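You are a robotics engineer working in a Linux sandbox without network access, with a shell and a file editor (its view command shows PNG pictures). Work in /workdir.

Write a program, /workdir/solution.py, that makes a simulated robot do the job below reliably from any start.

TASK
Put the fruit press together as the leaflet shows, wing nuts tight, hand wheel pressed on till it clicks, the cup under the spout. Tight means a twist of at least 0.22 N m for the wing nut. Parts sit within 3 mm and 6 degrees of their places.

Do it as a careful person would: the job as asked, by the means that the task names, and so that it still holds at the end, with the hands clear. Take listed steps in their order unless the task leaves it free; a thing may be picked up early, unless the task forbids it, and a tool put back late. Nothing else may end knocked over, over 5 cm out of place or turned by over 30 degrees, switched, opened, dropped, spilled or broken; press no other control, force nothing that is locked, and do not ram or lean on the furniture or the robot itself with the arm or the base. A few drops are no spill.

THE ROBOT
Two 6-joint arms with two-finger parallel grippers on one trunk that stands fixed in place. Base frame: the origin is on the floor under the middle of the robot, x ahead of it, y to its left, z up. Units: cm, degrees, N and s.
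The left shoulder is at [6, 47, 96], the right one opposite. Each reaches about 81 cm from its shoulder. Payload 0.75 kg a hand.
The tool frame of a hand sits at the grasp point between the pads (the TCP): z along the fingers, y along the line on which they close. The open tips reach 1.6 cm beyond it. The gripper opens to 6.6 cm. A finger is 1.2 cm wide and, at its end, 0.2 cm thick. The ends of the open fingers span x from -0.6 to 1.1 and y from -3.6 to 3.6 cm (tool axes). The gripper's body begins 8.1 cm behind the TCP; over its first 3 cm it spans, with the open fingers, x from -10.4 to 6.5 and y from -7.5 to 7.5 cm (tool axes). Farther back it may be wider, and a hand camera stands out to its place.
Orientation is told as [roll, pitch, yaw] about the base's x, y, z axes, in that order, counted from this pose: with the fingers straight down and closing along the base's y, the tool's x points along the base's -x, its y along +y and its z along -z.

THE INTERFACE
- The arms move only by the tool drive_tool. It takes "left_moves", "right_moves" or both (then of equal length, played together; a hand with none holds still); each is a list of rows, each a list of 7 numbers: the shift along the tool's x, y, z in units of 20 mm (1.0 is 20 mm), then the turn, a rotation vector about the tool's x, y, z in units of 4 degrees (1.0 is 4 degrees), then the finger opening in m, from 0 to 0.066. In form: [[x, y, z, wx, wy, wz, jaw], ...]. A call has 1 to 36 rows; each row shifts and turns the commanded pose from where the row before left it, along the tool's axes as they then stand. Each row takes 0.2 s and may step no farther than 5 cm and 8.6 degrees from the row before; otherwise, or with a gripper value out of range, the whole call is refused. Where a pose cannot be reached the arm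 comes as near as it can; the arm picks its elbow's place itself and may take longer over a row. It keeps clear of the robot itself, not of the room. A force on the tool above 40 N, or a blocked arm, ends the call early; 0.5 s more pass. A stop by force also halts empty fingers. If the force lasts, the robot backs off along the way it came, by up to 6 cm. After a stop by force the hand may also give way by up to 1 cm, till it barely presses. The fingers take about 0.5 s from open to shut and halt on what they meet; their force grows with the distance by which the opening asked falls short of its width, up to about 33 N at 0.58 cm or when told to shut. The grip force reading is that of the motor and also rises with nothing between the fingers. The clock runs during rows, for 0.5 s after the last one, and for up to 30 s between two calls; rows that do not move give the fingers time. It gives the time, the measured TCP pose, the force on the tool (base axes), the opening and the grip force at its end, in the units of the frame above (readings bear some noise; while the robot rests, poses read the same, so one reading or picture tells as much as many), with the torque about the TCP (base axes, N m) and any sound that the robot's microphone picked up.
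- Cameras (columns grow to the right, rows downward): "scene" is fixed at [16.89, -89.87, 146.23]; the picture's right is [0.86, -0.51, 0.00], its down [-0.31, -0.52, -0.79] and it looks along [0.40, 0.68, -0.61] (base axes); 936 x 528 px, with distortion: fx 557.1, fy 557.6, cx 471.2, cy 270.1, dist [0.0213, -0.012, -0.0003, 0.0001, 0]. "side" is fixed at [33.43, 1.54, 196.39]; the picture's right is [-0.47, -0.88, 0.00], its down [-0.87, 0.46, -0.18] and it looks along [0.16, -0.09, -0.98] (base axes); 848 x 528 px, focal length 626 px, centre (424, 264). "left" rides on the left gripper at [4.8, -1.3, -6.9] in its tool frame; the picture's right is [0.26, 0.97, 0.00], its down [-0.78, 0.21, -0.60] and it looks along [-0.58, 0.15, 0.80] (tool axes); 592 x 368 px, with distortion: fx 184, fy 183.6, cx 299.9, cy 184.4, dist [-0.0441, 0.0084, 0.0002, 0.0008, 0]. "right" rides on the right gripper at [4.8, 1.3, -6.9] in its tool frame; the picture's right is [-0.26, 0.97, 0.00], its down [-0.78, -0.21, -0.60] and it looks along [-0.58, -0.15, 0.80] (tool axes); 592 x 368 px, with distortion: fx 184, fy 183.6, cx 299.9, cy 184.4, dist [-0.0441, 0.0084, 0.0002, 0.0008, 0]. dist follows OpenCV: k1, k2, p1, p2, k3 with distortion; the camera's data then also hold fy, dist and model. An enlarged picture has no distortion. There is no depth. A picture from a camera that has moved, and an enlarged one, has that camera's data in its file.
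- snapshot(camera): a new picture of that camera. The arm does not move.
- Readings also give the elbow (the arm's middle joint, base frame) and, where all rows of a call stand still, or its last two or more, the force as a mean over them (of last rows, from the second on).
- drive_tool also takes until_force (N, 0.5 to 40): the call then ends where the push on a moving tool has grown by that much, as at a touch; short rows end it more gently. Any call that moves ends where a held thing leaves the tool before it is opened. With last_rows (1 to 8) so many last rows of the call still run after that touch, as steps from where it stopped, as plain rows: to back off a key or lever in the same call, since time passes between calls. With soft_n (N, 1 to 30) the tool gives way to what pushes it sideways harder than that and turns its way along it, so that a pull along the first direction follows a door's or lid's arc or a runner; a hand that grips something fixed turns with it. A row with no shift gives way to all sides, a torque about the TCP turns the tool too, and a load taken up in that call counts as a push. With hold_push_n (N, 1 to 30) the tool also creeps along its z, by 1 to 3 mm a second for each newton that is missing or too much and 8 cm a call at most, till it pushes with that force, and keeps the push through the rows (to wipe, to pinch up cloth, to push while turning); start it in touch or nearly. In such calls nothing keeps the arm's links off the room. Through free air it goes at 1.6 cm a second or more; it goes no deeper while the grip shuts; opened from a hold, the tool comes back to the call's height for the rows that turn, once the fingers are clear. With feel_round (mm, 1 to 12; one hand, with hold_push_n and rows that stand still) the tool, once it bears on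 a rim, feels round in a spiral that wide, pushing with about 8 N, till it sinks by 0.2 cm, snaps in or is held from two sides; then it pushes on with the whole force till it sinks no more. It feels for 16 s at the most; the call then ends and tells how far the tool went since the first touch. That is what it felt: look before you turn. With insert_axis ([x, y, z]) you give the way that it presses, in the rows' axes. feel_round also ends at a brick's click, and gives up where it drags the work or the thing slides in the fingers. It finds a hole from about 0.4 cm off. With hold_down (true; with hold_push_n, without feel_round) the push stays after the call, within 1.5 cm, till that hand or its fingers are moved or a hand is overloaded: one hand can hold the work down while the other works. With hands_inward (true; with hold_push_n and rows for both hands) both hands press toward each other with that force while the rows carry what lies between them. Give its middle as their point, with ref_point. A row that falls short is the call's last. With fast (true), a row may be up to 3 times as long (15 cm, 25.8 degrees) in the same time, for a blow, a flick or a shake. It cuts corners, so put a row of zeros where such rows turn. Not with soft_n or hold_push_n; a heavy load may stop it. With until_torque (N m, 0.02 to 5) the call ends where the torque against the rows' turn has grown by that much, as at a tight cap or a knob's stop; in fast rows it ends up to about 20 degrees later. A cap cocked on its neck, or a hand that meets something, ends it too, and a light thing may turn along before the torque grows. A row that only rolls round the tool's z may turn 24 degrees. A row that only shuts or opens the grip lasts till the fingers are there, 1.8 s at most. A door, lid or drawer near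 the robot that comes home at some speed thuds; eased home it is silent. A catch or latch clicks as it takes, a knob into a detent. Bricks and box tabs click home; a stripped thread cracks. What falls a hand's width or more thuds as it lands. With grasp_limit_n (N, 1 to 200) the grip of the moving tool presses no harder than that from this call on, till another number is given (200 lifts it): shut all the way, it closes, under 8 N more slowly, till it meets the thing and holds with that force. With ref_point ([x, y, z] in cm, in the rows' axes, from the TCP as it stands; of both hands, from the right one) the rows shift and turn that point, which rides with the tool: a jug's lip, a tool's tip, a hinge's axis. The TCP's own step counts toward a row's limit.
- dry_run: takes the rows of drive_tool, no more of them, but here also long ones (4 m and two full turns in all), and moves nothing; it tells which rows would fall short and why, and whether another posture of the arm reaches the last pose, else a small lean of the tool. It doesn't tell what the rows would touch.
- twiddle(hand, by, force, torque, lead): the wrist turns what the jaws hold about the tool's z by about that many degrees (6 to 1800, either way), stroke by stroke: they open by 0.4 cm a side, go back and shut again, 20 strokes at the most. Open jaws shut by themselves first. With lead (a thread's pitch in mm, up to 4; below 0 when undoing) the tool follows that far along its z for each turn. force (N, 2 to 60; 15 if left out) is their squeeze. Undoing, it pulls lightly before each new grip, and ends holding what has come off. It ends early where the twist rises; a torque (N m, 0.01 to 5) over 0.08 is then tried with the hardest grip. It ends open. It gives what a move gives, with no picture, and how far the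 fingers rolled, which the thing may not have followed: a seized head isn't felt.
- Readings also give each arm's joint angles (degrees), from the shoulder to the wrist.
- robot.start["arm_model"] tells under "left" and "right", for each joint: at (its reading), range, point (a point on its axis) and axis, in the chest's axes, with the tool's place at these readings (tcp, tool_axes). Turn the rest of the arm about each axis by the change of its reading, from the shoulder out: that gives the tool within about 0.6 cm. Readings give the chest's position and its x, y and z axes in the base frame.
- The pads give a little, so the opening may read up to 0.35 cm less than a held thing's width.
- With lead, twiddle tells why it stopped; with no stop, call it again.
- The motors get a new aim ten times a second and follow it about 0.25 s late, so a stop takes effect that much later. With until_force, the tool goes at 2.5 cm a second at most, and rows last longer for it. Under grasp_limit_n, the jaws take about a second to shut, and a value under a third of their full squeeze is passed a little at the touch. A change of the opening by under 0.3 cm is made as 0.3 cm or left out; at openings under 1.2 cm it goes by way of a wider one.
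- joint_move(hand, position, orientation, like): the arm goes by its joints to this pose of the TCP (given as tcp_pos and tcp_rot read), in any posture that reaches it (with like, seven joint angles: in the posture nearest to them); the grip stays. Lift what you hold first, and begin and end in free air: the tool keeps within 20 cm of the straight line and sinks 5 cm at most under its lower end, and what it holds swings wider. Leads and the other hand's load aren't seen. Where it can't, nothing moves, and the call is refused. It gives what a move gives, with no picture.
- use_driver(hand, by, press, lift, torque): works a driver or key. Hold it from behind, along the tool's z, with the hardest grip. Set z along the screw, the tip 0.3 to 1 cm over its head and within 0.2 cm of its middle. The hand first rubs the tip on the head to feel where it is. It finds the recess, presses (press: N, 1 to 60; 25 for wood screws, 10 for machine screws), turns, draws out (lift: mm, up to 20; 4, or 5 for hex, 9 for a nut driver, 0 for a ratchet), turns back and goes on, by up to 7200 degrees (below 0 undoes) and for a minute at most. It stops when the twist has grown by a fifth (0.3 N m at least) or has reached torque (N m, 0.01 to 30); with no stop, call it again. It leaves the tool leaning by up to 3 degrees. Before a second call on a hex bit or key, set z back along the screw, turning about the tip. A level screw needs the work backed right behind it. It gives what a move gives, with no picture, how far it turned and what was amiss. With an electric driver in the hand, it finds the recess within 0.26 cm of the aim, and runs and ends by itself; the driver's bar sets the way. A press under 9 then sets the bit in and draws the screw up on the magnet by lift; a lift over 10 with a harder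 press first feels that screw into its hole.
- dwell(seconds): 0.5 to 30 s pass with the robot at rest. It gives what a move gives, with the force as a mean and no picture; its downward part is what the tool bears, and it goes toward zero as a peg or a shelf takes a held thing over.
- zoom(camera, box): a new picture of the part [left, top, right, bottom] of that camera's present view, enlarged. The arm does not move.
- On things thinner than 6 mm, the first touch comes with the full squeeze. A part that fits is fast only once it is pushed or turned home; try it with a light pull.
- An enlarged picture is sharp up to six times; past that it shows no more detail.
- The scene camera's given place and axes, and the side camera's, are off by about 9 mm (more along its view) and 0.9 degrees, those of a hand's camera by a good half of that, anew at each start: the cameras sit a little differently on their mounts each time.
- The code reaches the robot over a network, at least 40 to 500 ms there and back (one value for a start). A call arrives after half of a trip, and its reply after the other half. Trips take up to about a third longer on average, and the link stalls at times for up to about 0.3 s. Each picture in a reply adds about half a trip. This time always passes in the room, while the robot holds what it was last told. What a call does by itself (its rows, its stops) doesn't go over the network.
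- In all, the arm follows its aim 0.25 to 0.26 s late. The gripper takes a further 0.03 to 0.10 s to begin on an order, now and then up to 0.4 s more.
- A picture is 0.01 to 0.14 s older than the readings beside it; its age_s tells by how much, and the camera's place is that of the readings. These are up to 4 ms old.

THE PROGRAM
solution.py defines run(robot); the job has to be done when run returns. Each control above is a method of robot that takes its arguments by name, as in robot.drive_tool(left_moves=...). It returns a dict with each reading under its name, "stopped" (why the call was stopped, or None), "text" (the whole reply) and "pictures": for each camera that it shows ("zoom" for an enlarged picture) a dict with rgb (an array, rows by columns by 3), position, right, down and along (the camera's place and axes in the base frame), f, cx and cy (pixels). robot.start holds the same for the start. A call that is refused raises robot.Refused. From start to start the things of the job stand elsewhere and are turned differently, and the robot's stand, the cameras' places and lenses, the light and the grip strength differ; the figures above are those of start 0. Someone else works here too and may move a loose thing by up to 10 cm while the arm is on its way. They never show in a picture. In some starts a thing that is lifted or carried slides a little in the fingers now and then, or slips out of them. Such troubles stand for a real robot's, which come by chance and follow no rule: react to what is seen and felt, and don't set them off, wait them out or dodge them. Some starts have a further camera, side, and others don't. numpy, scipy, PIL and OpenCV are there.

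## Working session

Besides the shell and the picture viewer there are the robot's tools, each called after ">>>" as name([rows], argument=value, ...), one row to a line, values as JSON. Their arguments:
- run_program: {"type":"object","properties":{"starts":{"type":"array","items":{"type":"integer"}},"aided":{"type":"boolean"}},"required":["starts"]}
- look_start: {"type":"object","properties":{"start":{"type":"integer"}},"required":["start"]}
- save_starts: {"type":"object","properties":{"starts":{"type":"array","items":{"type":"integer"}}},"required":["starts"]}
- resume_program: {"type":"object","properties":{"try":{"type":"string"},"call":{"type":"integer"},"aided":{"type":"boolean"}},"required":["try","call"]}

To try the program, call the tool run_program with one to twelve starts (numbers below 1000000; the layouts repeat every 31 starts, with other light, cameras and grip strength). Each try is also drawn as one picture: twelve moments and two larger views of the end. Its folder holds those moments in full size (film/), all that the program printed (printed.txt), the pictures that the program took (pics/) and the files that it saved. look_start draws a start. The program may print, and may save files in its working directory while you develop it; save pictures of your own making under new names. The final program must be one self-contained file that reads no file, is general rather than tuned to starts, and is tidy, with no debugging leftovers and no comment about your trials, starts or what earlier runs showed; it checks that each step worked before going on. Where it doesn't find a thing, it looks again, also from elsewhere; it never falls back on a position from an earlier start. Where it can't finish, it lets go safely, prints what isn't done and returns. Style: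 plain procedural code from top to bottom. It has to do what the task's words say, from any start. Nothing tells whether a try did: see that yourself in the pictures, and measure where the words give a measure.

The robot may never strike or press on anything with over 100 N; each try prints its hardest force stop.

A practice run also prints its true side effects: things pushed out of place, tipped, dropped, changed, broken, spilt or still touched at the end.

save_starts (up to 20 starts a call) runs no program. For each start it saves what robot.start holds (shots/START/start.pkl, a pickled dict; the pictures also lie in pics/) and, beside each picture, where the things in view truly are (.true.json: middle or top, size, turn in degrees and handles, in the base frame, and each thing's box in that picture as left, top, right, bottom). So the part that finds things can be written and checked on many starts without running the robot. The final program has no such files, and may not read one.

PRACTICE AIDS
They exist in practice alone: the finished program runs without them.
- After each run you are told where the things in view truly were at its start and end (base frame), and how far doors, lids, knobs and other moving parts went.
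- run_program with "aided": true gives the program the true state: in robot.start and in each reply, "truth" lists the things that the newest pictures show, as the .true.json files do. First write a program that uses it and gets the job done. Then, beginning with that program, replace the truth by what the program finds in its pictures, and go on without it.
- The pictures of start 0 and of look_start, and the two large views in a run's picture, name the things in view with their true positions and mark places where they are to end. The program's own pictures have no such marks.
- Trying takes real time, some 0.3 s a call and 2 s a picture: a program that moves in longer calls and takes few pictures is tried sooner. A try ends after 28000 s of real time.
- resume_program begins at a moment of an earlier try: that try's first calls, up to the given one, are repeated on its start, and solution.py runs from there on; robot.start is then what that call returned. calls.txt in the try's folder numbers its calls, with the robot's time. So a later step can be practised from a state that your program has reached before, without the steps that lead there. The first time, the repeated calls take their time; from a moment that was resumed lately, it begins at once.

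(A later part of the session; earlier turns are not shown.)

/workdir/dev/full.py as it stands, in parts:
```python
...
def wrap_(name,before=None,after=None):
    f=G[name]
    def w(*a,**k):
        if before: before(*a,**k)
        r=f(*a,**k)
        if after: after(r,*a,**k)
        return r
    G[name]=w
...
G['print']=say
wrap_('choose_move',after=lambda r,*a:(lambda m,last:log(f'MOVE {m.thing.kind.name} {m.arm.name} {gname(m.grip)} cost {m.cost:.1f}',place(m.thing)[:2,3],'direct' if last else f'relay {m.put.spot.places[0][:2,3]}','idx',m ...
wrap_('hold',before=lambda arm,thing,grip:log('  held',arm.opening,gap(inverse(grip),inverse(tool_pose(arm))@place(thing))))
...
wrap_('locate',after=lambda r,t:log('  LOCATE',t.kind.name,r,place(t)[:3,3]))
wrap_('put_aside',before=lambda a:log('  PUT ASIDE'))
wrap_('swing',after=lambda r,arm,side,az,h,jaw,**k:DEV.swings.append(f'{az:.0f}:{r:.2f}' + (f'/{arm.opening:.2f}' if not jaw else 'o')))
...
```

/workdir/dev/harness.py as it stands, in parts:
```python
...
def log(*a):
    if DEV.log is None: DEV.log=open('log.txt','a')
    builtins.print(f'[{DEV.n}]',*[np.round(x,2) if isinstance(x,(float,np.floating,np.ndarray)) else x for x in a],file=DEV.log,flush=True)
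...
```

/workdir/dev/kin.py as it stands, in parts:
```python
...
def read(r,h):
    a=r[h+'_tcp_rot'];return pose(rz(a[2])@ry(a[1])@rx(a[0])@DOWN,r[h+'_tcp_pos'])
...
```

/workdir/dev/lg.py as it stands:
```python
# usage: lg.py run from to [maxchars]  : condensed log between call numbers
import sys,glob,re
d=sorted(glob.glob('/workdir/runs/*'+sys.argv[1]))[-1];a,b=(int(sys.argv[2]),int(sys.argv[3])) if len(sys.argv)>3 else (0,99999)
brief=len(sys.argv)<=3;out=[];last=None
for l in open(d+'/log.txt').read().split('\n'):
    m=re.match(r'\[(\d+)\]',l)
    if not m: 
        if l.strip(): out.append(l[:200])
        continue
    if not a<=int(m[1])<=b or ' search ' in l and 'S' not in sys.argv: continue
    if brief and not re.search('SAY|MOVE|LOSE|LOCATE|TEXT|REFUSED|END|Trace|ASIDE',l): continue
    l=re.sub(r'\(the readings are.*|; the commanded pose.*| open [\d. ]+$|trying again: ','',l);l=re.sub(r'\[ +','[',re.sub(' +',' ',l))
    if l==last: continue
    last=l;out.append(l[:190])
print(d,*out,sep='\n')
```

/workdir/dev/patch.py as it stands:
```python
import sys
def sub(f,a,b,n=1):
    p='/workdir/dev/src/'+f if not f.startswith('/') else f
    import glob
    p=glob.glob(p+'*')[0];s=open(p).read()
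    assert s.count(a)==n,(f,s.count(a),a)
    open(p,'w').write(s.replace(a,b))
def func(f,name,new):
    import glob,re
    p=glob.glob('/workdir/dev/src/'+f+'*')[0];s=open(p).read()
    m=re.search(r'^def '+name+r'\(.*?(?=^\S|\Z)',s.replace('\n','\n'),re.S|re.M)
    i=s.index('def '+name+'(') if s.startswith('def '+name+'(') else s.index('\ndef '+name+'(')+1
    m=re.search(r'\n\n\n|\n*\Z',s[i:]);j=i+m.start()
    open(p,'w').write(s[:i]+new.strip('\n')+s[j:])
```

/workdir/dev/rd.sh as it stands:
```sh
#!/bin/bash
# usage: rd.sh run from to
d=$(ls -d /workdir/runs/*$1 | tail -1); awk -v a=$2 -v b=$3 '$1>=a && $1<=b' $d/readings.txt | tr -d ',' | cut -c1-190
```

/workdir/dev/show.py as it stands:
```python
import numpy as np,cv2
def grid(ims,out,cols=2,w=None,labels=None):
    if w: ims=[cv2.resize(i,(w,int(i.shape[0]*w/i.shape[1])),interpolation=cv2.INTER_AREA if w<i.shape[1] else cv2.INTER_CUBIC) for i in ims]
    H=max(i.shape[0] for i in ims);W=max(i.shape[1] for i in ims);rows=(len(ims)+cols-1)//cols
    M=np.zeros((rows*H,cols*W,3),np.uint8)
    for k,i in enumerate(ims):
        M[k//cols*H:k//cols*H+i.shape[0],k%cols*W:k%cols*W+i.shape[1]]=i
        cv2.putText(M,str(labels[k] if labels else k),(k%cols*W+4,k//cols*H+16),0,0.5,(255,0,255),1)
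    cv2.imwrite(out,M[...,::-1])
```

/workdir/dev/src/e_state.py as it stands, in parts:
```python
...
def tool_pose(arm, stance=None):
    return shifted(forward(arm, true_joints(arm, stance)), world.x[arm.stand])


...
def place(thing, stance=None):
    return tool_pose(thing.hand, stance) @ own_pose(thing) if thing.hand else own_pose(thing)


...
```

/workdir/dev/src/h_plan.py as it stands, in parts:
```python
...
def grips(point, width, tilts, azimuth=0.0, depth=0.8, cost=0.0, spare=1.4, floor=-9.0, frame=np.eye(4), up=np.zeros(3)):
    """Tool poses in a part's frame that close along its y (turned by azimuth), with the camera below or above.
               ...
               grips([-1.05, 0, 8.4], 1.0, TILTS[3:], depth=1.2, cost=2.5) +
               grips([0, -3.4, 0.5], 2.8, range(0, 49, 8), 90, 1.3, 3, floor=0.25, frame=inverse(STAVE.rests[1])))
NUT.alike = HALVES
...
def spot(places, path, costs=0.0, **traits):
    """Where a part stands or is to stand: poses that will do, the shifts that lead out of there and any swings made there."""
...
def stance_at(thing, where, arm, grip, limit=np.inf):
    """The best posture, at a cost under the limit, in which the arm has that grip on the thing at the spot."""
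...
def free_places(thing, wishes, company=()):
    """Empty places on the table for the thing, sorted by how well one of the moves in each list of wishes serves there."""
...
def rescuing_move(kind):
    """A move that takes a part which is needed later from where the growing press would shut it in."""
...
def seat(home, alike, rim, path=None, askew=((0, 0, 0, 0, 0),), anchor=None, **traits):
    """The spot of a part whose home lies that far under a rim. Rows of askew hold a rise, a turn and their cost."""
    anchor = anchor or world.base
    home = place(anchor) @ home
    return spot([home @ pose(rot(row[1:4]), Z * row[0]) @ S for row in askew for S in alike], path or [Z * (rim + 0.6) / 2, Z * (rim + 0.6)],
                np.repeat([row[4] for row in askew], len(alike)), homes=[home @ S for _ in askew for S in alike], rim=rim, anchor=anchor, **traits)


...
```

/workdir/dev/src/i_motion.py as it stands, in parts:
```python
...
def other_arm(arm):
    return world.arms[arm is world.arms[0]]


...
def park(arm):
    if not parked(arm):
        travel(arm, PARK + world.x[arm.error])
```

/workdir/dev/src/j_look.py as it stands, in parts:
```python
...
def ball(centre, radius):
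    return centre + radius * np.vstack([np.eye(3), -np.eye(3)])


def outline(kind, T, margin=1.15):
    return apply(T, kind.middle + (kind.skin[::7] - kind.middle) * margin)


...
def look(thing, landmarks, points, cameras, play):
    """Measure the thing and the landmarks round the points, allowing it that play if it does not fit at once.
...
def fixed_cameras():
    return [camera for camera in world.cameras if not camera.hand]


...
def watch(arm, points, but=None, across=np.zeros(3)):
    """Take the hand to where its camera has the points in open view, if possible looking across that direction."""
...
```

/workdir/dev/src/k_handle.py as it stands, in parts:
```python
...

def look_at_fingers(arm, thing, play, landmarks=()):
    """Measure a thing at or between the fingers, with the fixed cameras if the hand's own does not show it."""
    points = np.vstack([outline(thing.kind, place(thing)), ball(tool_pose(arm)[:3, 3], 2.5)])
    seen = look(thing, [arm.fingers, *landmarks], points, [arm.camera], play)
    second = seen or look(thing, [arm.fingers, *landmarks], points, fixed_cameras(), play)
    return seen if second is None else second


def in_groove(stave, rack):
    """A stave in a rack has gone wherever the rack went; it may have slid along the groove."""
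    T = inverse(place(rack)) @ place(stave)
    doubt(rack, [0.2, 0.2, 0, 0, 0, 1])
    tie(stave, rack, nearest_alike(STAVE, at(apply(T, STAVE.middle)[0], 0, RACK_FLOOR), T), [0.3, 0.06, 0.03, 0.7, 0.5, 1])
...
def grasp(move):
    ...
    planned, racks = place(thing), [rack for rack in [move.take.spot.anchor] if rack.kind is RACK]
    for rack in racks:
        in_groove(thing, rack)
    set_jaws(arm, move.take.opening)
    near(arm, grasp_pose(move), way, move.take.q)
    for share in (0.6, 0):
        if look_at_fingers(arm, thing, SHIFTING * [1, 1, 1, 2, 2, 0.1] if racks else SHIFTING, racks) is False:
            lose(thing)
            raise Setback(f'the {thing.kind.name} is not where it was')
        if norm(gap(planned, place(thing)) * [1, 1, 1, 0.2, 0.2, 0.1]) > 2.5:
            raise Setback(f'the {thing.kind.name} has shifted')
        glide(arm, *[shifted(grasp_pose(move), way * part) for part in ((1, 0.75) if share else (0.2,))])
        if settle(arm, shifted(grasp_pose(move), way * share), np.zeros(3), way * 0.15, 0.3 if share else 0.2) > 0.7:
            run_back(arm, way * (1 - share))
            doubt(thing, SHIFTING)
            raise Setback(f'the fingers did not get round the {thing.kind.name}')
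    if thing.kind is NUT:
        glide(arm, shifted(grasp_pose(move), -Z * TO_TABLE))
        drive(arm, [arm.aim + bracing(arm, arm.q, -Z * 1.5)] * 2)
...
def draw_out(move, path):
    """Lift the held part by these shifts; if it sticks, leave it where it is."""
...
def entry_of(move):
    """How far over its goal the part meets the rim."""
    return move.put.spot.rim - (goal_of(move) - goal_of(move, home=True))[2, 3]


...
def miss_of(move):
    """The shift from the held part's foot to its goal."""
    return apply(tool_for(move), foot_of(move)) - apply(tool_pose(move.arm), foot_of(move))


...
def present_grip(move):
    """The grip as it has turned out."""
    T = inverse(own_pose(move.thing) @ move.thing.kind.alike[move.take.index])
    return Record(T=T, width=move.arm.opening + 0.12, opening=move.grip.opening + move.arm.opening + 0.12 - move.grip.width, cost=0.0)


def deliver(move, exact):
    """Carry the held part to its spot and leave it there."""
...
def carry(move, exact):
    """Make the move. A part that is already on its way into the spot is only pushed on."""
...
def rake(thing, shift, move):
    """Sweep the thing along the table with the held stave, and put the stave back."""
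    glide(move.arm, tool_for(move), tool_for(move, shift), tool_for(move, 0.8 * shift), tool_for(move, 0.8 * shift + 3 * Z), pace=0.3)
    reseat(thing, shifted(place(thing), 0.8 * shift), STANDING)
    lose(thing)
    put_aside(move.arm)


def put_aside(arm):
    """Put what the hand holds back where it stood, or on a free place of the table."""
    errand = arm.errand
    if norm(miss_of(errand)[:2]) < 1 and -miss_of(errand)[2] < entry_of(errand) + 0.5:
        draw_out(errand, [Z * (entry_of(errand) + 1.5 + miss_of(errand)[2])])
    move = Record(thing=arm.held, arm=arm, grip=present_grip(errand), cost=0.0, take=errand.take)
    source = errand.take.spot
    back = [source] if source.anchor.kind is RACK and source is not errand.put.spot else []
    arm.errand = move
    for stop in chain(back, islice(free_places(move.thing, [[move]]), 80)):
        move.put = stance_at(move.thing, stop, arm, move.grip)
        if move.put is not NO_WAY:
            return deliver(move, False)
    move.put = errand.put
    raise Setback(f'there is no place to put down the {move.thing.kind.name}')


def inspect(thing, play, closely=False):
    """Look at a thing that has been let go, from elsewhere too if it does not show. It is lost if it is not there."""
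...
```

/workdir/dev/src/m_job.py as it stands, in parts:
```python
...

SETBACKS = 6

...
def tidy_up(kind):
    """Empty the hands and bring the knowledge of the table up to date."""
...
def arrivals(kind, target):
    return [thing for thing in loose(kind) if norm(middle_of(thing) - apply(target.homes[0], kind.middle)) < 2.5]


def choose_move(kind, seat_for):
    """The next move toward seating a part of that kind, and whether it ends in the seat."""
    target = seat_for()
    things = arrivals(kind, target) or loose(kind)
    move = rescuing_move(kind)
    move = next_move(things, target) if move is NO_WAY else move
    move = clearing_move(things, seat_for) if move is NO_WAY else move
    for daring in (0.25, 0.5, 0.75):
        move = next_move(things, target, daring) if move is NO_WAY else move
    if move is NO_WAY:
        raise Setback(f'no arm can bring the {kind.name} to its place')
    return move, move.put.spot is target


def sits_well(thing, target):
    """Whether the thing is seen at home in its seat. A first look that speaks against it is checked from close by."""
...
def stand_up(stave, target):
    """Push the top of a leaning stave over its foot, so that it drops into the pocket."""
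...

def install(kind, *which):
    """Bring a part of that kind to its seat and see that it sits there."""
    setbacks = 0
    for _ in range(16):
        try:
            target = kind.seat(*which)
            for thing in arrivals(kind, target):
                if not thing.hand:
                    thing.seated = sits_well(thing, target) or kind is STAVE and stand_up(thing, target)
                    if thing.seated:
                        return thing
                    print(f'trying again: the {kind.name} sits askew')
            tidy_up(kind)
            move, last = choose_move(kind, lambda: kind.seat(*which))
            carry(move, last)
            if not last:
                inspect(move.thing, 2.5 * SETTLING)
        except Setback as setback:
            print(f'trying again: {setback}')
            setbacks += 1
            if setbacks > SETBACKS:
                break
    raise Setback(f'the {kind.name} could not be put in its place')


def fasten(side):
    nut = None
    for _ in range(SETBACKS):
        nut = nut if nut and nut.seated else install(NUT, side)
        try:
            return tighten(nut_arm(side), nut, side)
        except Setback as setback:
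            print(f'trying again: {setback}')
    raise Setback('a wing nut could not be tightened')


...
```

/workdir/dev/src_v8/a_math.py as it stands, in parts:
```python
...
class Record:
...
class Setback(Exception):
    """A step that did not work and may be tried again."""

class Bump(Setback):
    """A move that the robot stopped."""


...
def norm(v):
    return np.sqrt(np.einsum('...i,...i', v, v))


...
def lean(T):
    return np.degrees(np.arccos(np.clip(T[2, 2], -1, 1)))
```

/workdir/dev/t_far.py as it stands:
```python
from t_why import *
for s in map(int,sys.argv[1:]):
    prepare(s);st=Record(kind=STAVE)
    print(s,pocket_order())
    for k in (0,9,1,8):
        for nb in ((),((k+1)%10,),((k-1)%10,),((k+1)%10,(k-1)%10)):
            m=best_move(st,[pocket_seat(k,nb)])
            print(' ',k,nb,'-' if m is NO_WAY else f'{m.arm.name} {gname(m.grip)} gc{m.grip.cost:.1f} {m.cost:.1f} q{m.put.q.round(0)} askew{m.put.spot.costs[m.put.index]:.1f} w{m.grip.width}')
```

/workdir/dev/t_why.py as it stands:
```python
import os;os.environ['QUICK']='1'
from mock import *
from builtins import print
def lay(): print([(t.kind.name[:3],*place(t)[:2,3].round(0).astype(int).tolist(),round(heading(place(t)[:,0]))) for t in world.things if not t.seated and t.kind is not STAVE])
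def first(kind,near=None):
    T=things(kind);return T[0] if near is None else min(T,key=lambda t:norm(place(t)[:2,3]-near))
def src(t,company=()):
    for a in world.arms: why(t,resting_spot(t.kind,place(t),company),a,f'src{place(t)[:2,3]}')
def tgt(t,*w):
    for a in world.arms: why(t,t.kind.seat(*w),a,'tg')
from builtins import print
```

```bash
cd /workdir/dev; cat > p21.py <<'EOF'
from patch import *
sub('a_','''class Bump(Setback):''','''class Surprise(Setback):
    """A part that is not where it was thought to be."""


class Bump(Setback):''')
sub('k_',"raise Setback(f'the {thing.kind.name} is not where it was')","raise Surprise(f'the {thing.kind.name} is not where it was')")
sub('k_',"raise Setback(f'the {thing.kind.name} has shifted')","raise Surprise(f'the {thing.kind.name} has shifted')")
func('m_','install','''
def install(kind, *which):
    """Bring a part of that kind to its seat and see that it sits there."""
    setbacks, world.failures = 0, []
    for _ in range(3 * SETBACKS):
        move = None
        try:
            target = kind.seat(*which)
            for thing in arrivals(kind, target):
                if not thing.hand:
                    thing.seated = sits_well(thing, target) or kind is STAVE and stand_up(thing, target)
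                    if thing.seated:
                        return thing
                    print(f'trying again: the {kind.name} sits askew')
            tidy_up(kind)
            move, last = choose_move(kind, lambda: kind.seat(*which), setbacks < SETBACKS / 2)
            carry(move, last)
            if not last:
                inspect(move.thing, 2.5 * SETTLING)
        except Setback as setback:
            print(f'trying again: {setback}')
            world.failures += [move] if move and not isinstance(setback, Surprise) else []
            setbacks += 1
            if setbacks > SETBACKS:
                break
    raise Setback(f'the {kind.name} could not be put in its place')
''')
sub('m_',"def choose_move(kind, seat_for):","def choose_move(kind, seat_for, rescuing):")
sub('m_',"    move = rescuing_move(kind)\n","    move = rescuing_move(kind) if rescuing else NO_WAY\n")
sub('m_',"SETBACKS = 6","SETBACKS = 10")
sub('m_',"    for _ in range(SETBACKS):\n        nut =","    for _ in range(SETBACKS // 2):\n        nut =")
func('k_','put_aside','''
def put_aside(arm):
    """Put what the hand holds back where it stood, or on a free place of the table."""
    errand = arm.errand
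    if norm(miss_of(errand)[:2]) < 1 and -miss_of(errand)[2] < entry_of(errand) + 0.5:
        draw_out(errand, [Z * (entry_of(errand) + 1.5 + miss_of(errand)[2])])
    turned = abs(arm.opening + 0.15 - errand.grip.width) > 0.5
    move = Record(thing=arm.held, arm=arm, grip=errand.grip if turned else present_grip(errand), cost=0.0, take=errand.take)
    source = errand.take.spot
    back = [source] if source.anchor.kind is RACK and source is not errand.put.spot and not turned else []
    arm.errand = move
    for stop in chain(back, islice(free_places(move.thing, [[move]]), 80)):
        move.put = stance_at(move.thing, stop, arm, move.grip)
        if move.put is not NO_WAY:
            return deliver(move, False)
    move.put = errand.put
    raise Setback(f'there is no place to put down the {move.thing.kind.name}')
''')
func('k_','look_at_fingers','''
def look_at_fingers(arm, thing, play, landmarks=()):
    """Measure a thing at or between the fingers: with the fixed cameras or the other hand's if the hand's own does not show it."""
    points = np.vstack([outline(thing.kind, place(thing)), ball(tool_pose(arm)[:3, 3], 2.5)])
    seen = look(thing, [arm.fingers, *landmarks], points, [arm.camera], play)
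    second = seen or look(thing, [arm.fingers, *landmarks], points, fixed_cameras(), play)
    seen, helper = seen if second is None else second, other_arm(arm)
    if seen is None and not thing.hand and watch(helper, points[::3], thing):
        seen = look(thing, [arm.fingers, *landmarks], points, [helper.camera], play)
        park(helper)
    return seen
''')
EOF
python p21.py; sed -n 70,130p mock.py; cat t_plan.py | head -40; python t_far.py 7 19 17 26 0 | cut -c1-120 | grep -v "(.*,.*,\?.)"
```

```text
    n=[0];M.width[arm.name]=0.9;M.thing=nut;note(f'sw{np.ptp(swing_range(arm,side)):.0f}')
    def tw(): n[0]+=1;return 0.0 if n[0]<25 else 1.0
    M.twist=tw
def at_(r,*a): M.twist=lambda:0.0
wrap_('tighten',bt,at_)
def nm(r,kind,*a):
    m,last=r
    if not last or m.cost>10: note(f'{m.thing.kind.name[:3]}:{m.arm.name[0]}{gname(m.grip)}:{m.cost:.0f}'+'>'*(not last)+'!'*(kind is not m.thing.kind))
    return r
wrap_('choose_move',after=nm)
def tv(c,p=None): M.pics+=1;return Record(camera=c)
import warnings;warnings.simplefilter("ignore")
G.update(TO_TABLE=0.3,turn_nut=lambda *a:0,widest_doubt=lambda m:X*(0.1 if os.environ.get('HELP') else 0.01),take_view=tv,fit=lambda t,v,l=0:True,measure=lambda t,v:None,survey=lambda:None,set_up=lambda r:None,print=lambda s:note('{'+s.replace('trying again: ','')+' '+M.thing.kind.name+'@'+'>'.join(f.name for f in traceback.extract_tb(sys.exc_info()[2]) if f.name not in('w','install','<lambda>','run'))+'}'))
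if os.environ.get('QUICK'):
    def f_(m): pass
    def d_(m,last): M.thing=m.thing;reseat(m.thing,goal_of(m,home=True),STANDING)
    G.update(carry=d_,park=lambda a:0,inspect=lambda *a:0,tighten=lambda *a:0,check_table=lambda:0)
def loc_(t): world.things.append(t);return True
G['locate']=loc_
G['SETBACKS']=1 if os.environ.get('QUICK') else 2
def prepare(s):
    setup(s);world.robot=Fake();M.worst={};M.calls=M.pics=M.rows=0;M.thing=world.base
    for a in world.arms: a.aim=world.robot.cmd[a.name]
if os.environ.get('SKIP'): G['STEPS']=[s for s in G['STEPS'] if not any(x in s[0] for x in os.environ['SKIP'].split(','))]
if __name__=='__main__':
  for s in map(int,sys.argv[1:]):
    prepare(s);t0=time.process_time();print(s,place(world.base)[:2,3],end=' ')
    try: G['run'](world.robot)
    except Exception: traceback.print_exc(limit=-4)
    print(f'| {M.calls} calls {M.rows} rows {M.pics} pics',round(time.process_time()-t0),'s',{k:round(float(v),1) for k,v in M.worst.items()} or '',flush=True)
from dbg import *
L={**pickle.load(open('/workdir/dev/lay_a.pkl','rb')),**pickle.load(open('/workdir/dev/lay_b.pkl','rb'))}
K={k.name:k for k in (BASE,LEAFLET,RACK,STAVE,STRAINER,HOOP,SLEEVE,YOKE,NUT,WHEEL,CUP)}
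def setup(s):
    set_up(Record(start=pickle.load(open(f'/workdir/shots/{s}/start.pkl','rb'))))
    B=[T for n,T in L[s] if n=='base'][0]
    for n,T in L[s]:
        if n=='leaflet': T=at(B[0,3]+21,B[1,3],74)
        if n=='base': T=at(*(np.round(B[:2,3]/5)*5),74)
        world.things.append(new_thing(K[n],T,STANDING))
        if n=='base': world.base=world.things[-1]
    for a in world.arms: a.q=PARK.copy()
def install(kind,seat_for):
    out=[];t0=time.process_time()
    for i in range(4):
        target=seat_for()
        try: m=next_move(loose(kind),target)
        except Setback: out.append('NONE');m=Record(thing=loose(kind)[0],arm=None);reseat(m.thing,target.homes[0],STANDING);break
        out.append(f'{m.arm.name[0]}{gname(m.grip)}:{m.cost:.0f}');reseat(m.thing,goal_of(m,home=True),STANDING)
        if m.put.spot is target: break
    m.thing.seated=True;dt=time.process_time()-t0
    if len(out)>1 or out[0]=='NONE' or m.cost>10 or dt>15: print(kind.name[:3],'+'.join(out),f'({dt:.0f}s)'*(dt>15),end=' ',flush=True)
    return m
def tighten(arm,nut,side): print(f'sw{np.ptp(swing_range(arm,side)):.0f}' if arm else '',end=' ')
import dbg;dbg.install=install;dbg.tighten=tighten
if __name__=='__main__':
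  for s in map(int,sys.argv[1:]):
    setup(s);t0=time.process_time();print(s,place(world.base)[:2,3],end=' ')
    for n,f in STEPS: f()
    print(round(time.process_time()-t0),'s',flush=True)
  0 () -
  0 (1,) -
  0 (9,) -
  9 () left 82w gc3.0 5.3 q[-40.  67.  44. -62. -25.  56.] askew0.0 w2.8
  9 (0,) left 74w gc2.8 11.1 q[-41.  63.  54. -47. -32.  41.] askew7.0 w2.8
  9 (8,) left 74w gc2.8 11.1 q[-41.  63.  54. -47. -32.  41.] askew7.0 w2.8
  1 () left 50 gc2.1 11.5 q[-34.  51.  55.  16.  24.  -4.] askew7.0 w1.0
  1 (2,) left 42 gc1.9 12.5 q[-35.  56.  41.  12.  41.  -1.] askew7.0 w1.0
  1 (0,) left 50 gc2.1 11.5 q[-34.  51.  55.  16.  24.  -4.] askew7.0 w1.0
  8 () left 82w gc3.0 5.5 q[-31.  68.  43.  64. -26. -58.] askew0.0 w2.8
  8 (9,) left 82w gc3.0 13.5 q[-31.  67.  48.  50. -30. -41.] askew4.0 w2.8
  8 (7,) left 82w gc3.0 14.1 q[-30.  68.  45.  55. -31. -52.] askew4.0 w2.8
  0 () right 58w gc3.7 22.0 q[ 44.  69.  34. -76.  24.  85.] askew13.0 w2.8
  0 (1,) right 58w gc3.7 22.0 q[ 44.  69.  34. -76.  24.  85.] askew13.0 w2.8
  0 (9,) right 58w gc3.7 22.2 q[ 44.  69.  34. -76.  24.  85.] askew13.0 w2.8
  9 () left 58w gc3.7 22.0 q[-44.  69.  34.  76.  24. -85.] askew13.0 w2.8
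  9 (0,) left 58w gc3.7 22.2 q[-44.  69.  34.  76.  24. -85.] askew13.0 w2.8
  9 (8,) left 58w gc3.7 22.0 q[-44.  69.  34.  76.  24. -85.] askew13.0 w2.8
  1 () left 50 gc3.6 12.1 q[-38.  59.  39.  18.  33.  -7.] askew7.0 w1.0
  1 (2,) left 50 gc2.1 14.2 q[-38.  60.  36.  17.  34.  -7.] askew7.0 w1.0
  1 (0,) left 50 gc3.6 12.1 q[-38.  59.  39.  18.  33.  -7.] askew7.0 w1.0
  8 () right 50 gc3.6 12.1 q[ 38.  59.  39. -18.  33.   7.] askew7.0 w1.0
  8 (9,) right 50 gc3.6 12.1 q[ 38.  59.  39. -18.  33.   7.] askew7.0 w1.0
  8 (7,) right 50 gc2.1 14.2 q[ 38.  60.  36. -17.  34.   7.] askew7.0 w1.0
  0 () left 66w gc2.7 18.1 q[-49.  68.  32.  73.  61. -94.] askew10.5 w2.8
  0 (1,) left 24^ gc1.5 22.8 q[ -34.   55.   40.   -4.   54. -137.] askew17.0 w1.0
  0 (9,) left 58w gc2.5 20.1 q[-50.  66.  37.  74.  61. -96.] askew15.1 w2.8
  9 () left 58w gc1.8 2.6 q[-42.  57.  49.  49.  27. -59.] askew0.0 w2.8
  9 (0,) left 74w gc2.8 11.1 q[-44.  55.  70. -44. -40.  34.] askew7.0 w2.8
  9 (8,) left 74w gc2.8 11.1 q[-44.  55.  70. -44. -40.  34.] askew7.0 w2.8
  1 () left 33 gc1.7 9.6 q[-38.  50.  48.  15.  49.  -5.] askew7.0 w1.0
  1 (2,) left 33 gc0.7 10.2 q[-38.  54.  43.  14.  51.  -4.] askew7.0 w1.0
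  1 (0,) left 33 gc1.7 9.6 q[-38.  50.  48.  15.  49.  -5.] askew7.0 w1.0
  8 () left 82w gc2.3 3.3 q[-33.  58.  64.  43. -31. -36.] askew0.0 w2.8
  8 (9,) right 50 gc2.1 11.8 q[ 45.  59.  40. -26.  35.  19.] askew7.0 w1.0
  8 (7,) left 50w gc2.3 11.2 q[-33.  56.  47. -37.  31.  43.] askew5.4 w2.8
  0 () right 58w gc1.8 2.6 q[ 42.  57.  48. -49.  27.  59.] askew0.0 w2.8
  0 (1,) right 74w gc2.8 11.1 q[ 44.  55.  70.  44. -40. -34.] askew7.0 w2.8
  0 (9,) right 74w gc2.8 11.1 q[ 44.  55.  70.  44. -40. -34.] askew7.0 w2.8
  9 () right 66w gc2.7 18.2 q[ 49.  68.  32. -73.  61.  94.] askew10.5 w2.8
  9 (0,) right 58w gc2.5 20.2 q[ 50.  66.  36. -74.  61.  96.] askew15.1 w2.8
  9 (8,) right 24^ gc1.5 22.8 q[ 34.  55.  40.   4.  54. 137.] askew17.0 w1.0
  1 () right 82w gc2.3 3.3 q[ 33.  58.  64. -43. -31.  36.] askew0.0 w2.8
  1 (2,) right 50w gc2.3 11.2 q[ 33.  56.  47.  37.  31. -43.] askew5.4 w2.8
  1 (0,) left 50 gc2.1 11.8 q[-45.  59.  40.  26.  35. -19.] askew7.0 w1.0
  8 () right 33 gc1.7 9.6 q[ 38.  50.  48. -15.  49.   5.] askew7.0 w1.0
  8 (9,) right 33 gc1.7 9.6 q[ 38.  50.  48. -15.  49.   5.] askew7.0 w1.0
  8 (7,) right 33 gc0.7 10.2 q[ 38.  54.  43. -14.  51.   4.] askew7.0 w1.0
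  0 () right 42w gc1.4 1.8 q[ 37.  55.  44. -19.  42.  28.] askew0.0 w2.8
  0 (1,) right 74w gc2.8 11.0 q[ 40.  50.  82.  34. -43. -24.] askew7.0 w2.8
  0 (9,) right 66w gc2.7 10.7 q[ 40.  47.  81.  43. -33. -33.] askew7.0 w2.8
  9 () right 66w gc2.0 3.3 q[ 45.  63.  43. -71.  59.  95.] askew0.0 w2.8
  9 (0,) right 50w gc2.3 11.2 q[ 46.  58.  46. -66.  61.  92.] askew7.0 w2.8
  9 (8,) right 50w gc2.3 11.2 q[ 46.  58.  46. -66.  61.  92.] askew7.0 w2.8
  1 () right 42w gc1.4 1.8 q[ 32.  56.  43.  22.  44. -33.] askew0.0 w2.8
  1 (2,) right 42w gc2.1 11.2 q[ 30.  52.  50.  31.  40. -40.] askew5.4 w2.8
  1 (0,) right 42w gc2.1 11.2 q[ 32.  49.  55.  25.  34. -38.] askew5.4 w2.8
  8 () right 24 gc0.5 8.2 q[32. 53. 41. -7. 61. -3.] askew4.5 w1.0
  8 (9,) right 24 gc0.5 8.2 q[32. 53. 41. -7. 61. -3.] askew4.5 w1.0
  8 (7,) right 24 gc0.5 8.2 q[32. 53. 41. -7. 61. -3.] askew4.5 w1.0
```

```bash
cd /workdir/dev; for a in "141 95 114" "150 99 150"; do set -- $a; ./rd.sh 052_start$1 $2 $3 | awk '{printf "%s:%s ", $1,$NF}'; echo; done; python lg.py 052_start150 89 158 | grep -v misfit | cut -c1-110; cat > p22.py <<'EOF'
from patch import *
sub('h_',"""               grips([0, -3.4, 0.5], 2.8,""","""               [g for skew in (-18, 18) for g in grips([0, 0, 8.2], 2.88, TILTS[6:], 90 + skew, 1.0, 7, 1.2)] +
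               grips([0, -3.4, 0.5], 2.8,""")
EOF
python p22.py;  python t_far.py 7 19 17 | cut -c1-120 | grep  "^  [09] \|^[0-9]"
```

```text
95:2.84 96:2.84 98:2.84 99:2.84 100:2.84 102:2.84 103:2.81 104:2.81 108:2.81 109:2.81 110:2.81 111:2.81 112:2.81 113:2.81 114:4.03 
99:4.09 100:2.81 101:2.81 103:2.81 104:2.81 105:2.81 107:2.81 108:2.81 109:2.81 113:6.6 114:6.6 116:6.6 117:6.6 119:2.81 120:2.81 121:2.81 122:2.81 123:2.81 124:2.81 128:6.6 129:6.6 131:2.81 132:2.81 133:2.81 134:2.81 135:2.81 136:2.81 137:2.81 138:2.81 139:2.81 140:2.81 141:2.81 145:2.81 146:2.81 147:2.81 148:2.81 149:2.81 150:2.81 
/workdir/runs/052_start150
[89] MOVE stave right 82w cost 14.9 [53.57 -44.33] direct idx 1
[100] held 2.81 [0.02 0. 0.02 0.03 -0.11 -0.13]
[106] seat look True right doubt [-0.09 0.25 -0. ] err[0.04 -0.37 -0.06] tilt 1/1
[112] seat look True scene right side doubt [-0.06 0.1 0.07] err[0.14 -0.27 -0.31] tilt 0/1
[115] seat look True left doubt [-0.03 0.05 0.03] err[0.03 -0.15 -0.2 ] tilt 1/2
[118] seat look True left doubt [-0.02 0.04 0.02] err[0.03 -0.16 -0.19] tilt 1/2
[120] peck True [-0.13 -0.04 -1.67]
[121] lower False [-0.32 -0.15 -1.68] [-2.4, -0.5, 7.2]
[127] seat look True right left side doubt [-0.02 0.05 0.02] err[0.08 -0.23 -0.18] tilt 1/0
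[130] seat look True left doubt [-0.02 0.04 0.02] err[0.08 -0.22 -0.16] tilt 1/0
[138] peck False [-0.08 0.12 -1.81]
[144] seat look True right left side doubt [-0.02 0.05 0.02] err[0.12 -0.21 -0.21] tilt 1/1
[148] peck True [-0.06 0.21 -1.63]
[150] lower True [-0.19 0.24 0.13] [-6.9, -8.6, 4.2]
[157] inspect stave [5.34 -1.74 5.46] lean 0.6 err[-0.01 -0.05 -0.14] tilt 1/1
[157] == CHECKPOINT 4 install real 951 cpu 136 mem 333
7 (0, 1, 8, 9, 2, 7, 3, 6, 4, 5)
  0 () left 66w gc8.5 16.6 q[-42.  68.  35.  75.  40. -89.] askew4.0 w2.88
  0 (1,) left 66w gc8.5 24.7 q[-45.  69.  38. -87. -45.  80.] askew10.0 w2.88
  0 (9,) left 66w gc8.5 20.0 q[-43.  67.  39. -96. -41.  84.] askew7.5 w2.88
  0 (1, 9) left 66w gc8.5 24.7 q[-45.  69.  38. -87. -45.  80.] askew10.0 w2.88
  9 () left 82w gc3.0 5.3 q[-40.  67.  44. -62. -25.  56.] askew0.0 w2.8
  9 (0,) left 74w gc2.8 11.1 q[-41.  63.  54. -47. -32.  41.] askew7.0 w2.8
  9 (8,) left 74w gc2.8 11.1 q[-41.  63.  54. -47. -32.  41.] askew7.0 w2.8
  9 (0, 8) left 74w gc2.8 11.1 q[-41.  63.  54. -47. -32.  41.] askew7.0 w2.8
19 (0, 9, 1, 8, 2, 7, 3, 6, 4, 5)
  0 () right 58w gc3.7 22.0 q[ 44.  69.  34. -76.  24.  85.] askew13.0 w2.8
  0 (1,) right 58w gc3.7 22.0 q[ 44.  69.  34. -76.  24.  85.] askew13.0 w2.8
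  0 (9,) right 58w gc3.7 22.2 q[ 44.  69.  34. -76.  24.  85.] askew13.0 w2.8
  0 (1, 9) right 58w gc3.7 22.2 q[ 44.  69.  34. -76.  24.  85.] askew13.0 w2.8
  9 () left 58w gc3.7 22.0 q[-44.  69.  34.  76.  24. -85.] askew13.0 w2.8
  9 (0,) left 58w gc3.7 22.2 q[-44.  69.  34.  76.  24. -85.] askew13.0 w2.8
  9 (8,) left 58w gc3.7 22.0 q[-44.  69.  34.  76.  24. -85.] askew13.0 w2.8
  9 (0, 8) left 58w gc3.7 22.2 q[-44.  69.  34.  76.  24. -85.] askew13.0 w2.8
17 (0, 1, 8, 9, 2, 7, 3, 6, 4, 5)
  0 () left 66w gc8.5 9.9 q[-45.  58.  51.  75.  42. -93.] askew0.0 w2.88
  0 (1,) left 58w gc8.3 21.9 q[-48.  59.  50.  78.  48. -90.] askew10.0 w2.88
  0 (9,) left 58w gc8.3 17.0 q[-47.  57.  54.  82.  46. -97.] askew7.0 w2.88
  0 (1, 9) left 58w gc8.3 22.1 q[-48.  59.  50.  78.  48. -90.] askew10.0 w2.88
  9 () left 58w gc1.8 2.6 q[-42.  57.  49.  49.  27. -59.] askew0.0 w2.8
  9 (0,) left 74w gc2.8 11.1 q[-44.  55.  70. -44. -40.  34.] askew7.0 w2.8
  9 (8,) left 74w gc2.8 11.1 q[-44.  55.  70. -44. -40.  34.] askew7.0 w2.8
  9 (0, 8) left 74w gc2.8 11.1 q[-44.  55.  70. -44. -40.  34.] askew7.0 w2.8
```

```bash
cd /workdir/dev; sed -i 's/turn_nut=lambda/reconsider=lambda/' mock.py; python - <<'EOF'
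s=open('full.py').read()
s=s.replace("'idx',m.put.index,","'askew',np.round([m.put.spot.costs[m.put.index],lean(m.put.spot.places[m.put.index])],1),'gc',round(m.grip.cost,1),")
s=s.replace("wrap_('put_aside',","wrap_('shove',before=lambda m:log('  SHOVE MOVE',m.arm.name,m.take.spot.path[-1]))\nwrap_('rake',before=lambda *a:log('  RAKE MOVE'))\nwrap_('peer_round',after=lambda r,t,*a:log('  PEER LOCATE',t.kind.name,r,place(t)[:3,3]))\nwrap_('put_aside',")
open('full.py','w').write(s)
EOF
(timeout 500 python mock.py 19 > /tmp/m19.txt 2>&1 &) ; timeout 500 python mock.py 12; sleep 20; cat /tmp/m19.txt
```

```text
12 [ 55. -10.] sle:r39:16>! str:l0:4> sta:r24w:11 sta:l0:5> sta:l0:6> sw112 sw116 | 545 calls 3723 rows 267 pics 181 s {'nut:fing/table@grasp<carry': -0.3, 'nut:fing/table@shut<grasp': -0.3}
19 [65.  0.] str:l0:14> str:r58^:10 sta:r58w:22 sta:l58w:22 sta:l50:14 sta:r50:14 sta:l12:12> hoo:r48:10 sw100 sw100 | 518 calls 3721 rows 265 pics 89 s {'nut:fing/table@grasp<carry': -0.3, 'nut:fing/table@shut<grasp': -0.3}
```

```bash
cd /workdir; cat solution.py; cat dev/cfg.py; wc -l dev/src/*.py; cat dev/full.py; ls runs | tail -15; df -h /workdir | tail -1
```

```text
import sys; sys.path.insert(0,'/workdir/dev')
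from full import run

   100 dev/src/a_math.py
   160 dev/src/b_solids.py
    68 dev/src/c_kinematics.py
   111 dev/src/d_parts.py
   139 dev/src/e_state.py
   158 dev/src/f_vision.py
   101 dev/src/g_search.py
   489 dev/src/h_plan.py
   201 dev/src/i_motion.py
   251 dev/src/j_look.py
   313 dev/src/k_handle.py
   139 dev/src/l_fasten.py
   156 dev/src/m_job.py
  2386 total
# dev runner: the whole job with logs and checkpoints
import harness
from harness import *
from show import grid
def wrap_(name,before=None,after=None):
    f=G[name]
    def w(*a,**k):
        if before: before(*a,**k)
        r=f(*a,**k)
        if after: after(r,*a,**k)
        return r
    G[name]=w
def shots(p,r=3,cams=None,th=()):
    ims=[]
    for c in cams or world.cameras:
        if sees(c,ball(p,1.5))>0.1:
            v=take_view(c,ball(p,r));ims.append(draw(v,th) if th else v.rgb)
    if ims: grid(ims,f'shot_{DEV.n}.jpg',cols=2,w=700)
def truth_of(thing):
    c=apply(place(thing),thing.kind.middle)
    L=[t for t in DEV.truth or [] if thing.kind.name in t['name'] and 'centre' in t]
    if not L: return ''
    t=min(L,key=lambda t:norm(np.array(t['centre'])-c));return f"truth{np.array(t['centre'])} est{c}"
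def say(*a): log('SAY',*a);print(*a)
G['print']=say
wrap_('choose_move',after=lambda r,*a:(lambda m,last:log(f'MOVE {m.thing.kind.name} {m.arm.name} {gname(m.grip)} cost {m.cost:.1f}',place(m.thing)[:2,3],'direct' if last else f'relay {m.put.spot.places[0][:2,3]}','askew',np.round([m.put.spot.costs[m.put.index],lean(m.put.spot.places[m.put.index])],1),'gc',round(m.grip.cost,1),'open',m.take.opening,m.put.opening))(*r))
wrap_('hold',before=lambda arm,thing,grip:log('  held',arm.opening,gap(inverse(grip),inverse(tool_pose(arm))@place(thing))))
wrap_('peck',after=lambda r,m,*a:log('  peck',r,miss_of(m)))
wrap_('lower',after=lambda r,m:log('  lower',r,miss_of(m),DEV.reply[m.arm.name+'_ft_force']))
wrap_('inspect',after=lambda r,t,*p:log('  inspect',t.kind.name,(inverse(place(world.base))@place(t))[:3,3],f'lean {lean(place(t)):.1f}',err_of(t)))
def err_of(thing):
    B=place(world.base);N=at(*(np.round(B[:2,3]/5)*5),74);c=apply(N@inverse(B)@place(thing),thing.kind.middle)
    L=[t for t in DEV.truth or [] if thing.kind.name in t['name'] and 'centre' in t]
    if not L: return ''
    t=min(L,key=lambda t:norm(np.array(t['centre'])-c));return f"err{c-t['centre']} tilt {t.get('tilt')}/{abs(wrap(lean(place(thing)),180)):.0f}"
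wrap_('look_at_seat',after=lambda r,m,c:log('  seat look',r,*[v.camera.name for v in DEV.rec],'doubt',widest_doubt(m),err_of(m.thing)))
import io
DEV.rec=[]
_tv=G['take_view']
def tv_(camera,points=None):
    v=_tv(camera,points);DEV.rec.append(v);return v
G['take_view']=tv_
def slim(v): return Record(camera=v.camera.name,lens=v.lens,stance=v.stance,png=cv2.imencode('.png',v.rgb,[16,1])[1])
def recorded(name):
    f=G[name]
    def w(*a,**k):
        b=io.BytesIO();P_(b).dump(({k:v for k,v in vars(world).items()},[x for x in a if not(isinstance(x,list) and x and hasattr(x[0],'image'))]));n=DEV.n;DEV.rec=[]
        given=[v for x in a if isinstance(x,list) and x and hasattr(x[0],'image') for v in x]
        r=f(*a,**k)
        if DEV.rec and cfg.get('REC',True) and (name=='look' or DEV.step>1):
            os.makedirs('rec',exist_ok=True)
            st=[fr.name for fr in traceback.extract_stack() if fr.name not in('w','<lambda>')][-5:]
            with open(f'rec/{n}_{name}.pkl','wb') as o: P_(o).dump(dict(state=b.getvalue(),views=[slim(v) for v in DEV.rec],given=[slim(v) for v in given],truth=DEV.truth,stack=st,result=r,after=(world.x,np.diag(world.P).copy())))
        return r
    G[name]=w
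recorded('look');recorded('find')
class Slim(P_):
    pass
wrap_('reconsider',after=lambda r,t,v:t.kind is NUT and log('  nut pose',place(t)[:3,3],f'lean {lean(place(t)):.0f} roll {np.degrees(np.arcsin(place(t)[2,0])):.0f} yaw {heading(place(t)[:3,0]):.0f}'))
wrap_('start_thread',after=lambda r,*a:log('  thread',r))
wrap_('press_home',after=lambda r,*a:log('  click',r))
wrap_('lose',before=lambda t:log('  LOSE',t.kind.name,place(t)[:3,3]))
wrap_('locate',after=lambda r,t:log('  LOCATE',t.kind.name,r,place(t)[:3,3]))
wrap_('shove',before=lambda m:log('  SHOVE MOVE',m.arm.name,m.take.spot.path[-1]))
wrap_('rake',before=lambda *a:log('  RAKE MOVE'))
wrap_('peer_round',after=lambda r,t,*a:log('  PEER LOCATE',t.kind.name,r,place(t)[:3,3]))
wrap_('put_aside',before=lambda a:log('  PUT ASIDE'))
wrap_('swing',after=lambda r,arm,side,az,h,jaw,**k:DEV.swings.append(f'{az:.0f}:{r:.2f}' + (f'/{arm.opening:.2f}' if not jaw else 'o')))
DEV.swings=[]
def once(name):
    """finished top-level calls are remembered so that a resumed run skips them"""
    f=G[name]
    def w(*a,**k):
        if DEV.inside: return f(*a,**k)
        DEV.step+=1
        if DEV.step<=len(DEV.done): return DEV.done[DEV.step-1]
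        if DEV.step>DEV.stop: raise Stop
        DEV.inside=True
        try: r=f(*a,**k)
        finally:
            DEV.inside=False
            if DEV.swings: log('  swings',' '.join(DEV.swings));DEV.swings.clear()
        DEV.done.append(r)
        if name=='survey': inventory();log('lost',[t.kind.name for t in world.lost])
        checkpoint(f'{DEV.step} {name}',DEV.done)
        return r
    G[name]=w
class Stop(Exception): pass
DEV.step=0;DEV.done=[];DEV.inside=False;DEV.stop=999
for n in ('survey','pocket_order','install','tighten'): once(n)
cfg={};exec(open('/workdir/dev/cfg.py').read(),globals(),cfg)
def main(robot):
    if robot.start['t']>1:
        DEV.reply=robot.start
        G['set_up']=lambda r:None
        DEV.done=restore(cfg['CK'],robot)
    DEV.stop=cfg.get('STOP',999);DEV.fits=cfg.get('FITS',False)
    G['STEPS']=[(n,G[f.__name__] if f.__name__!='w' else f,*d) for n,f,*d in G['STEPS'] if not any(x in n for x in cfg.get('SKIP',()))]
    with suppress(Stop):
        if 'hook' in cfg: cfg['hook']()
        harness.run(robot)
def run(robot): guarded(main,robot)
051_start78
051_start81
051_start83
051_start85
052_start124
052_start131
052_start136
052_start137
052_start138
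052_start140
052_start141
052_start143
052_start150
052_start162
052_start174
/dev/vda        252G   15G   67G  19% /
```

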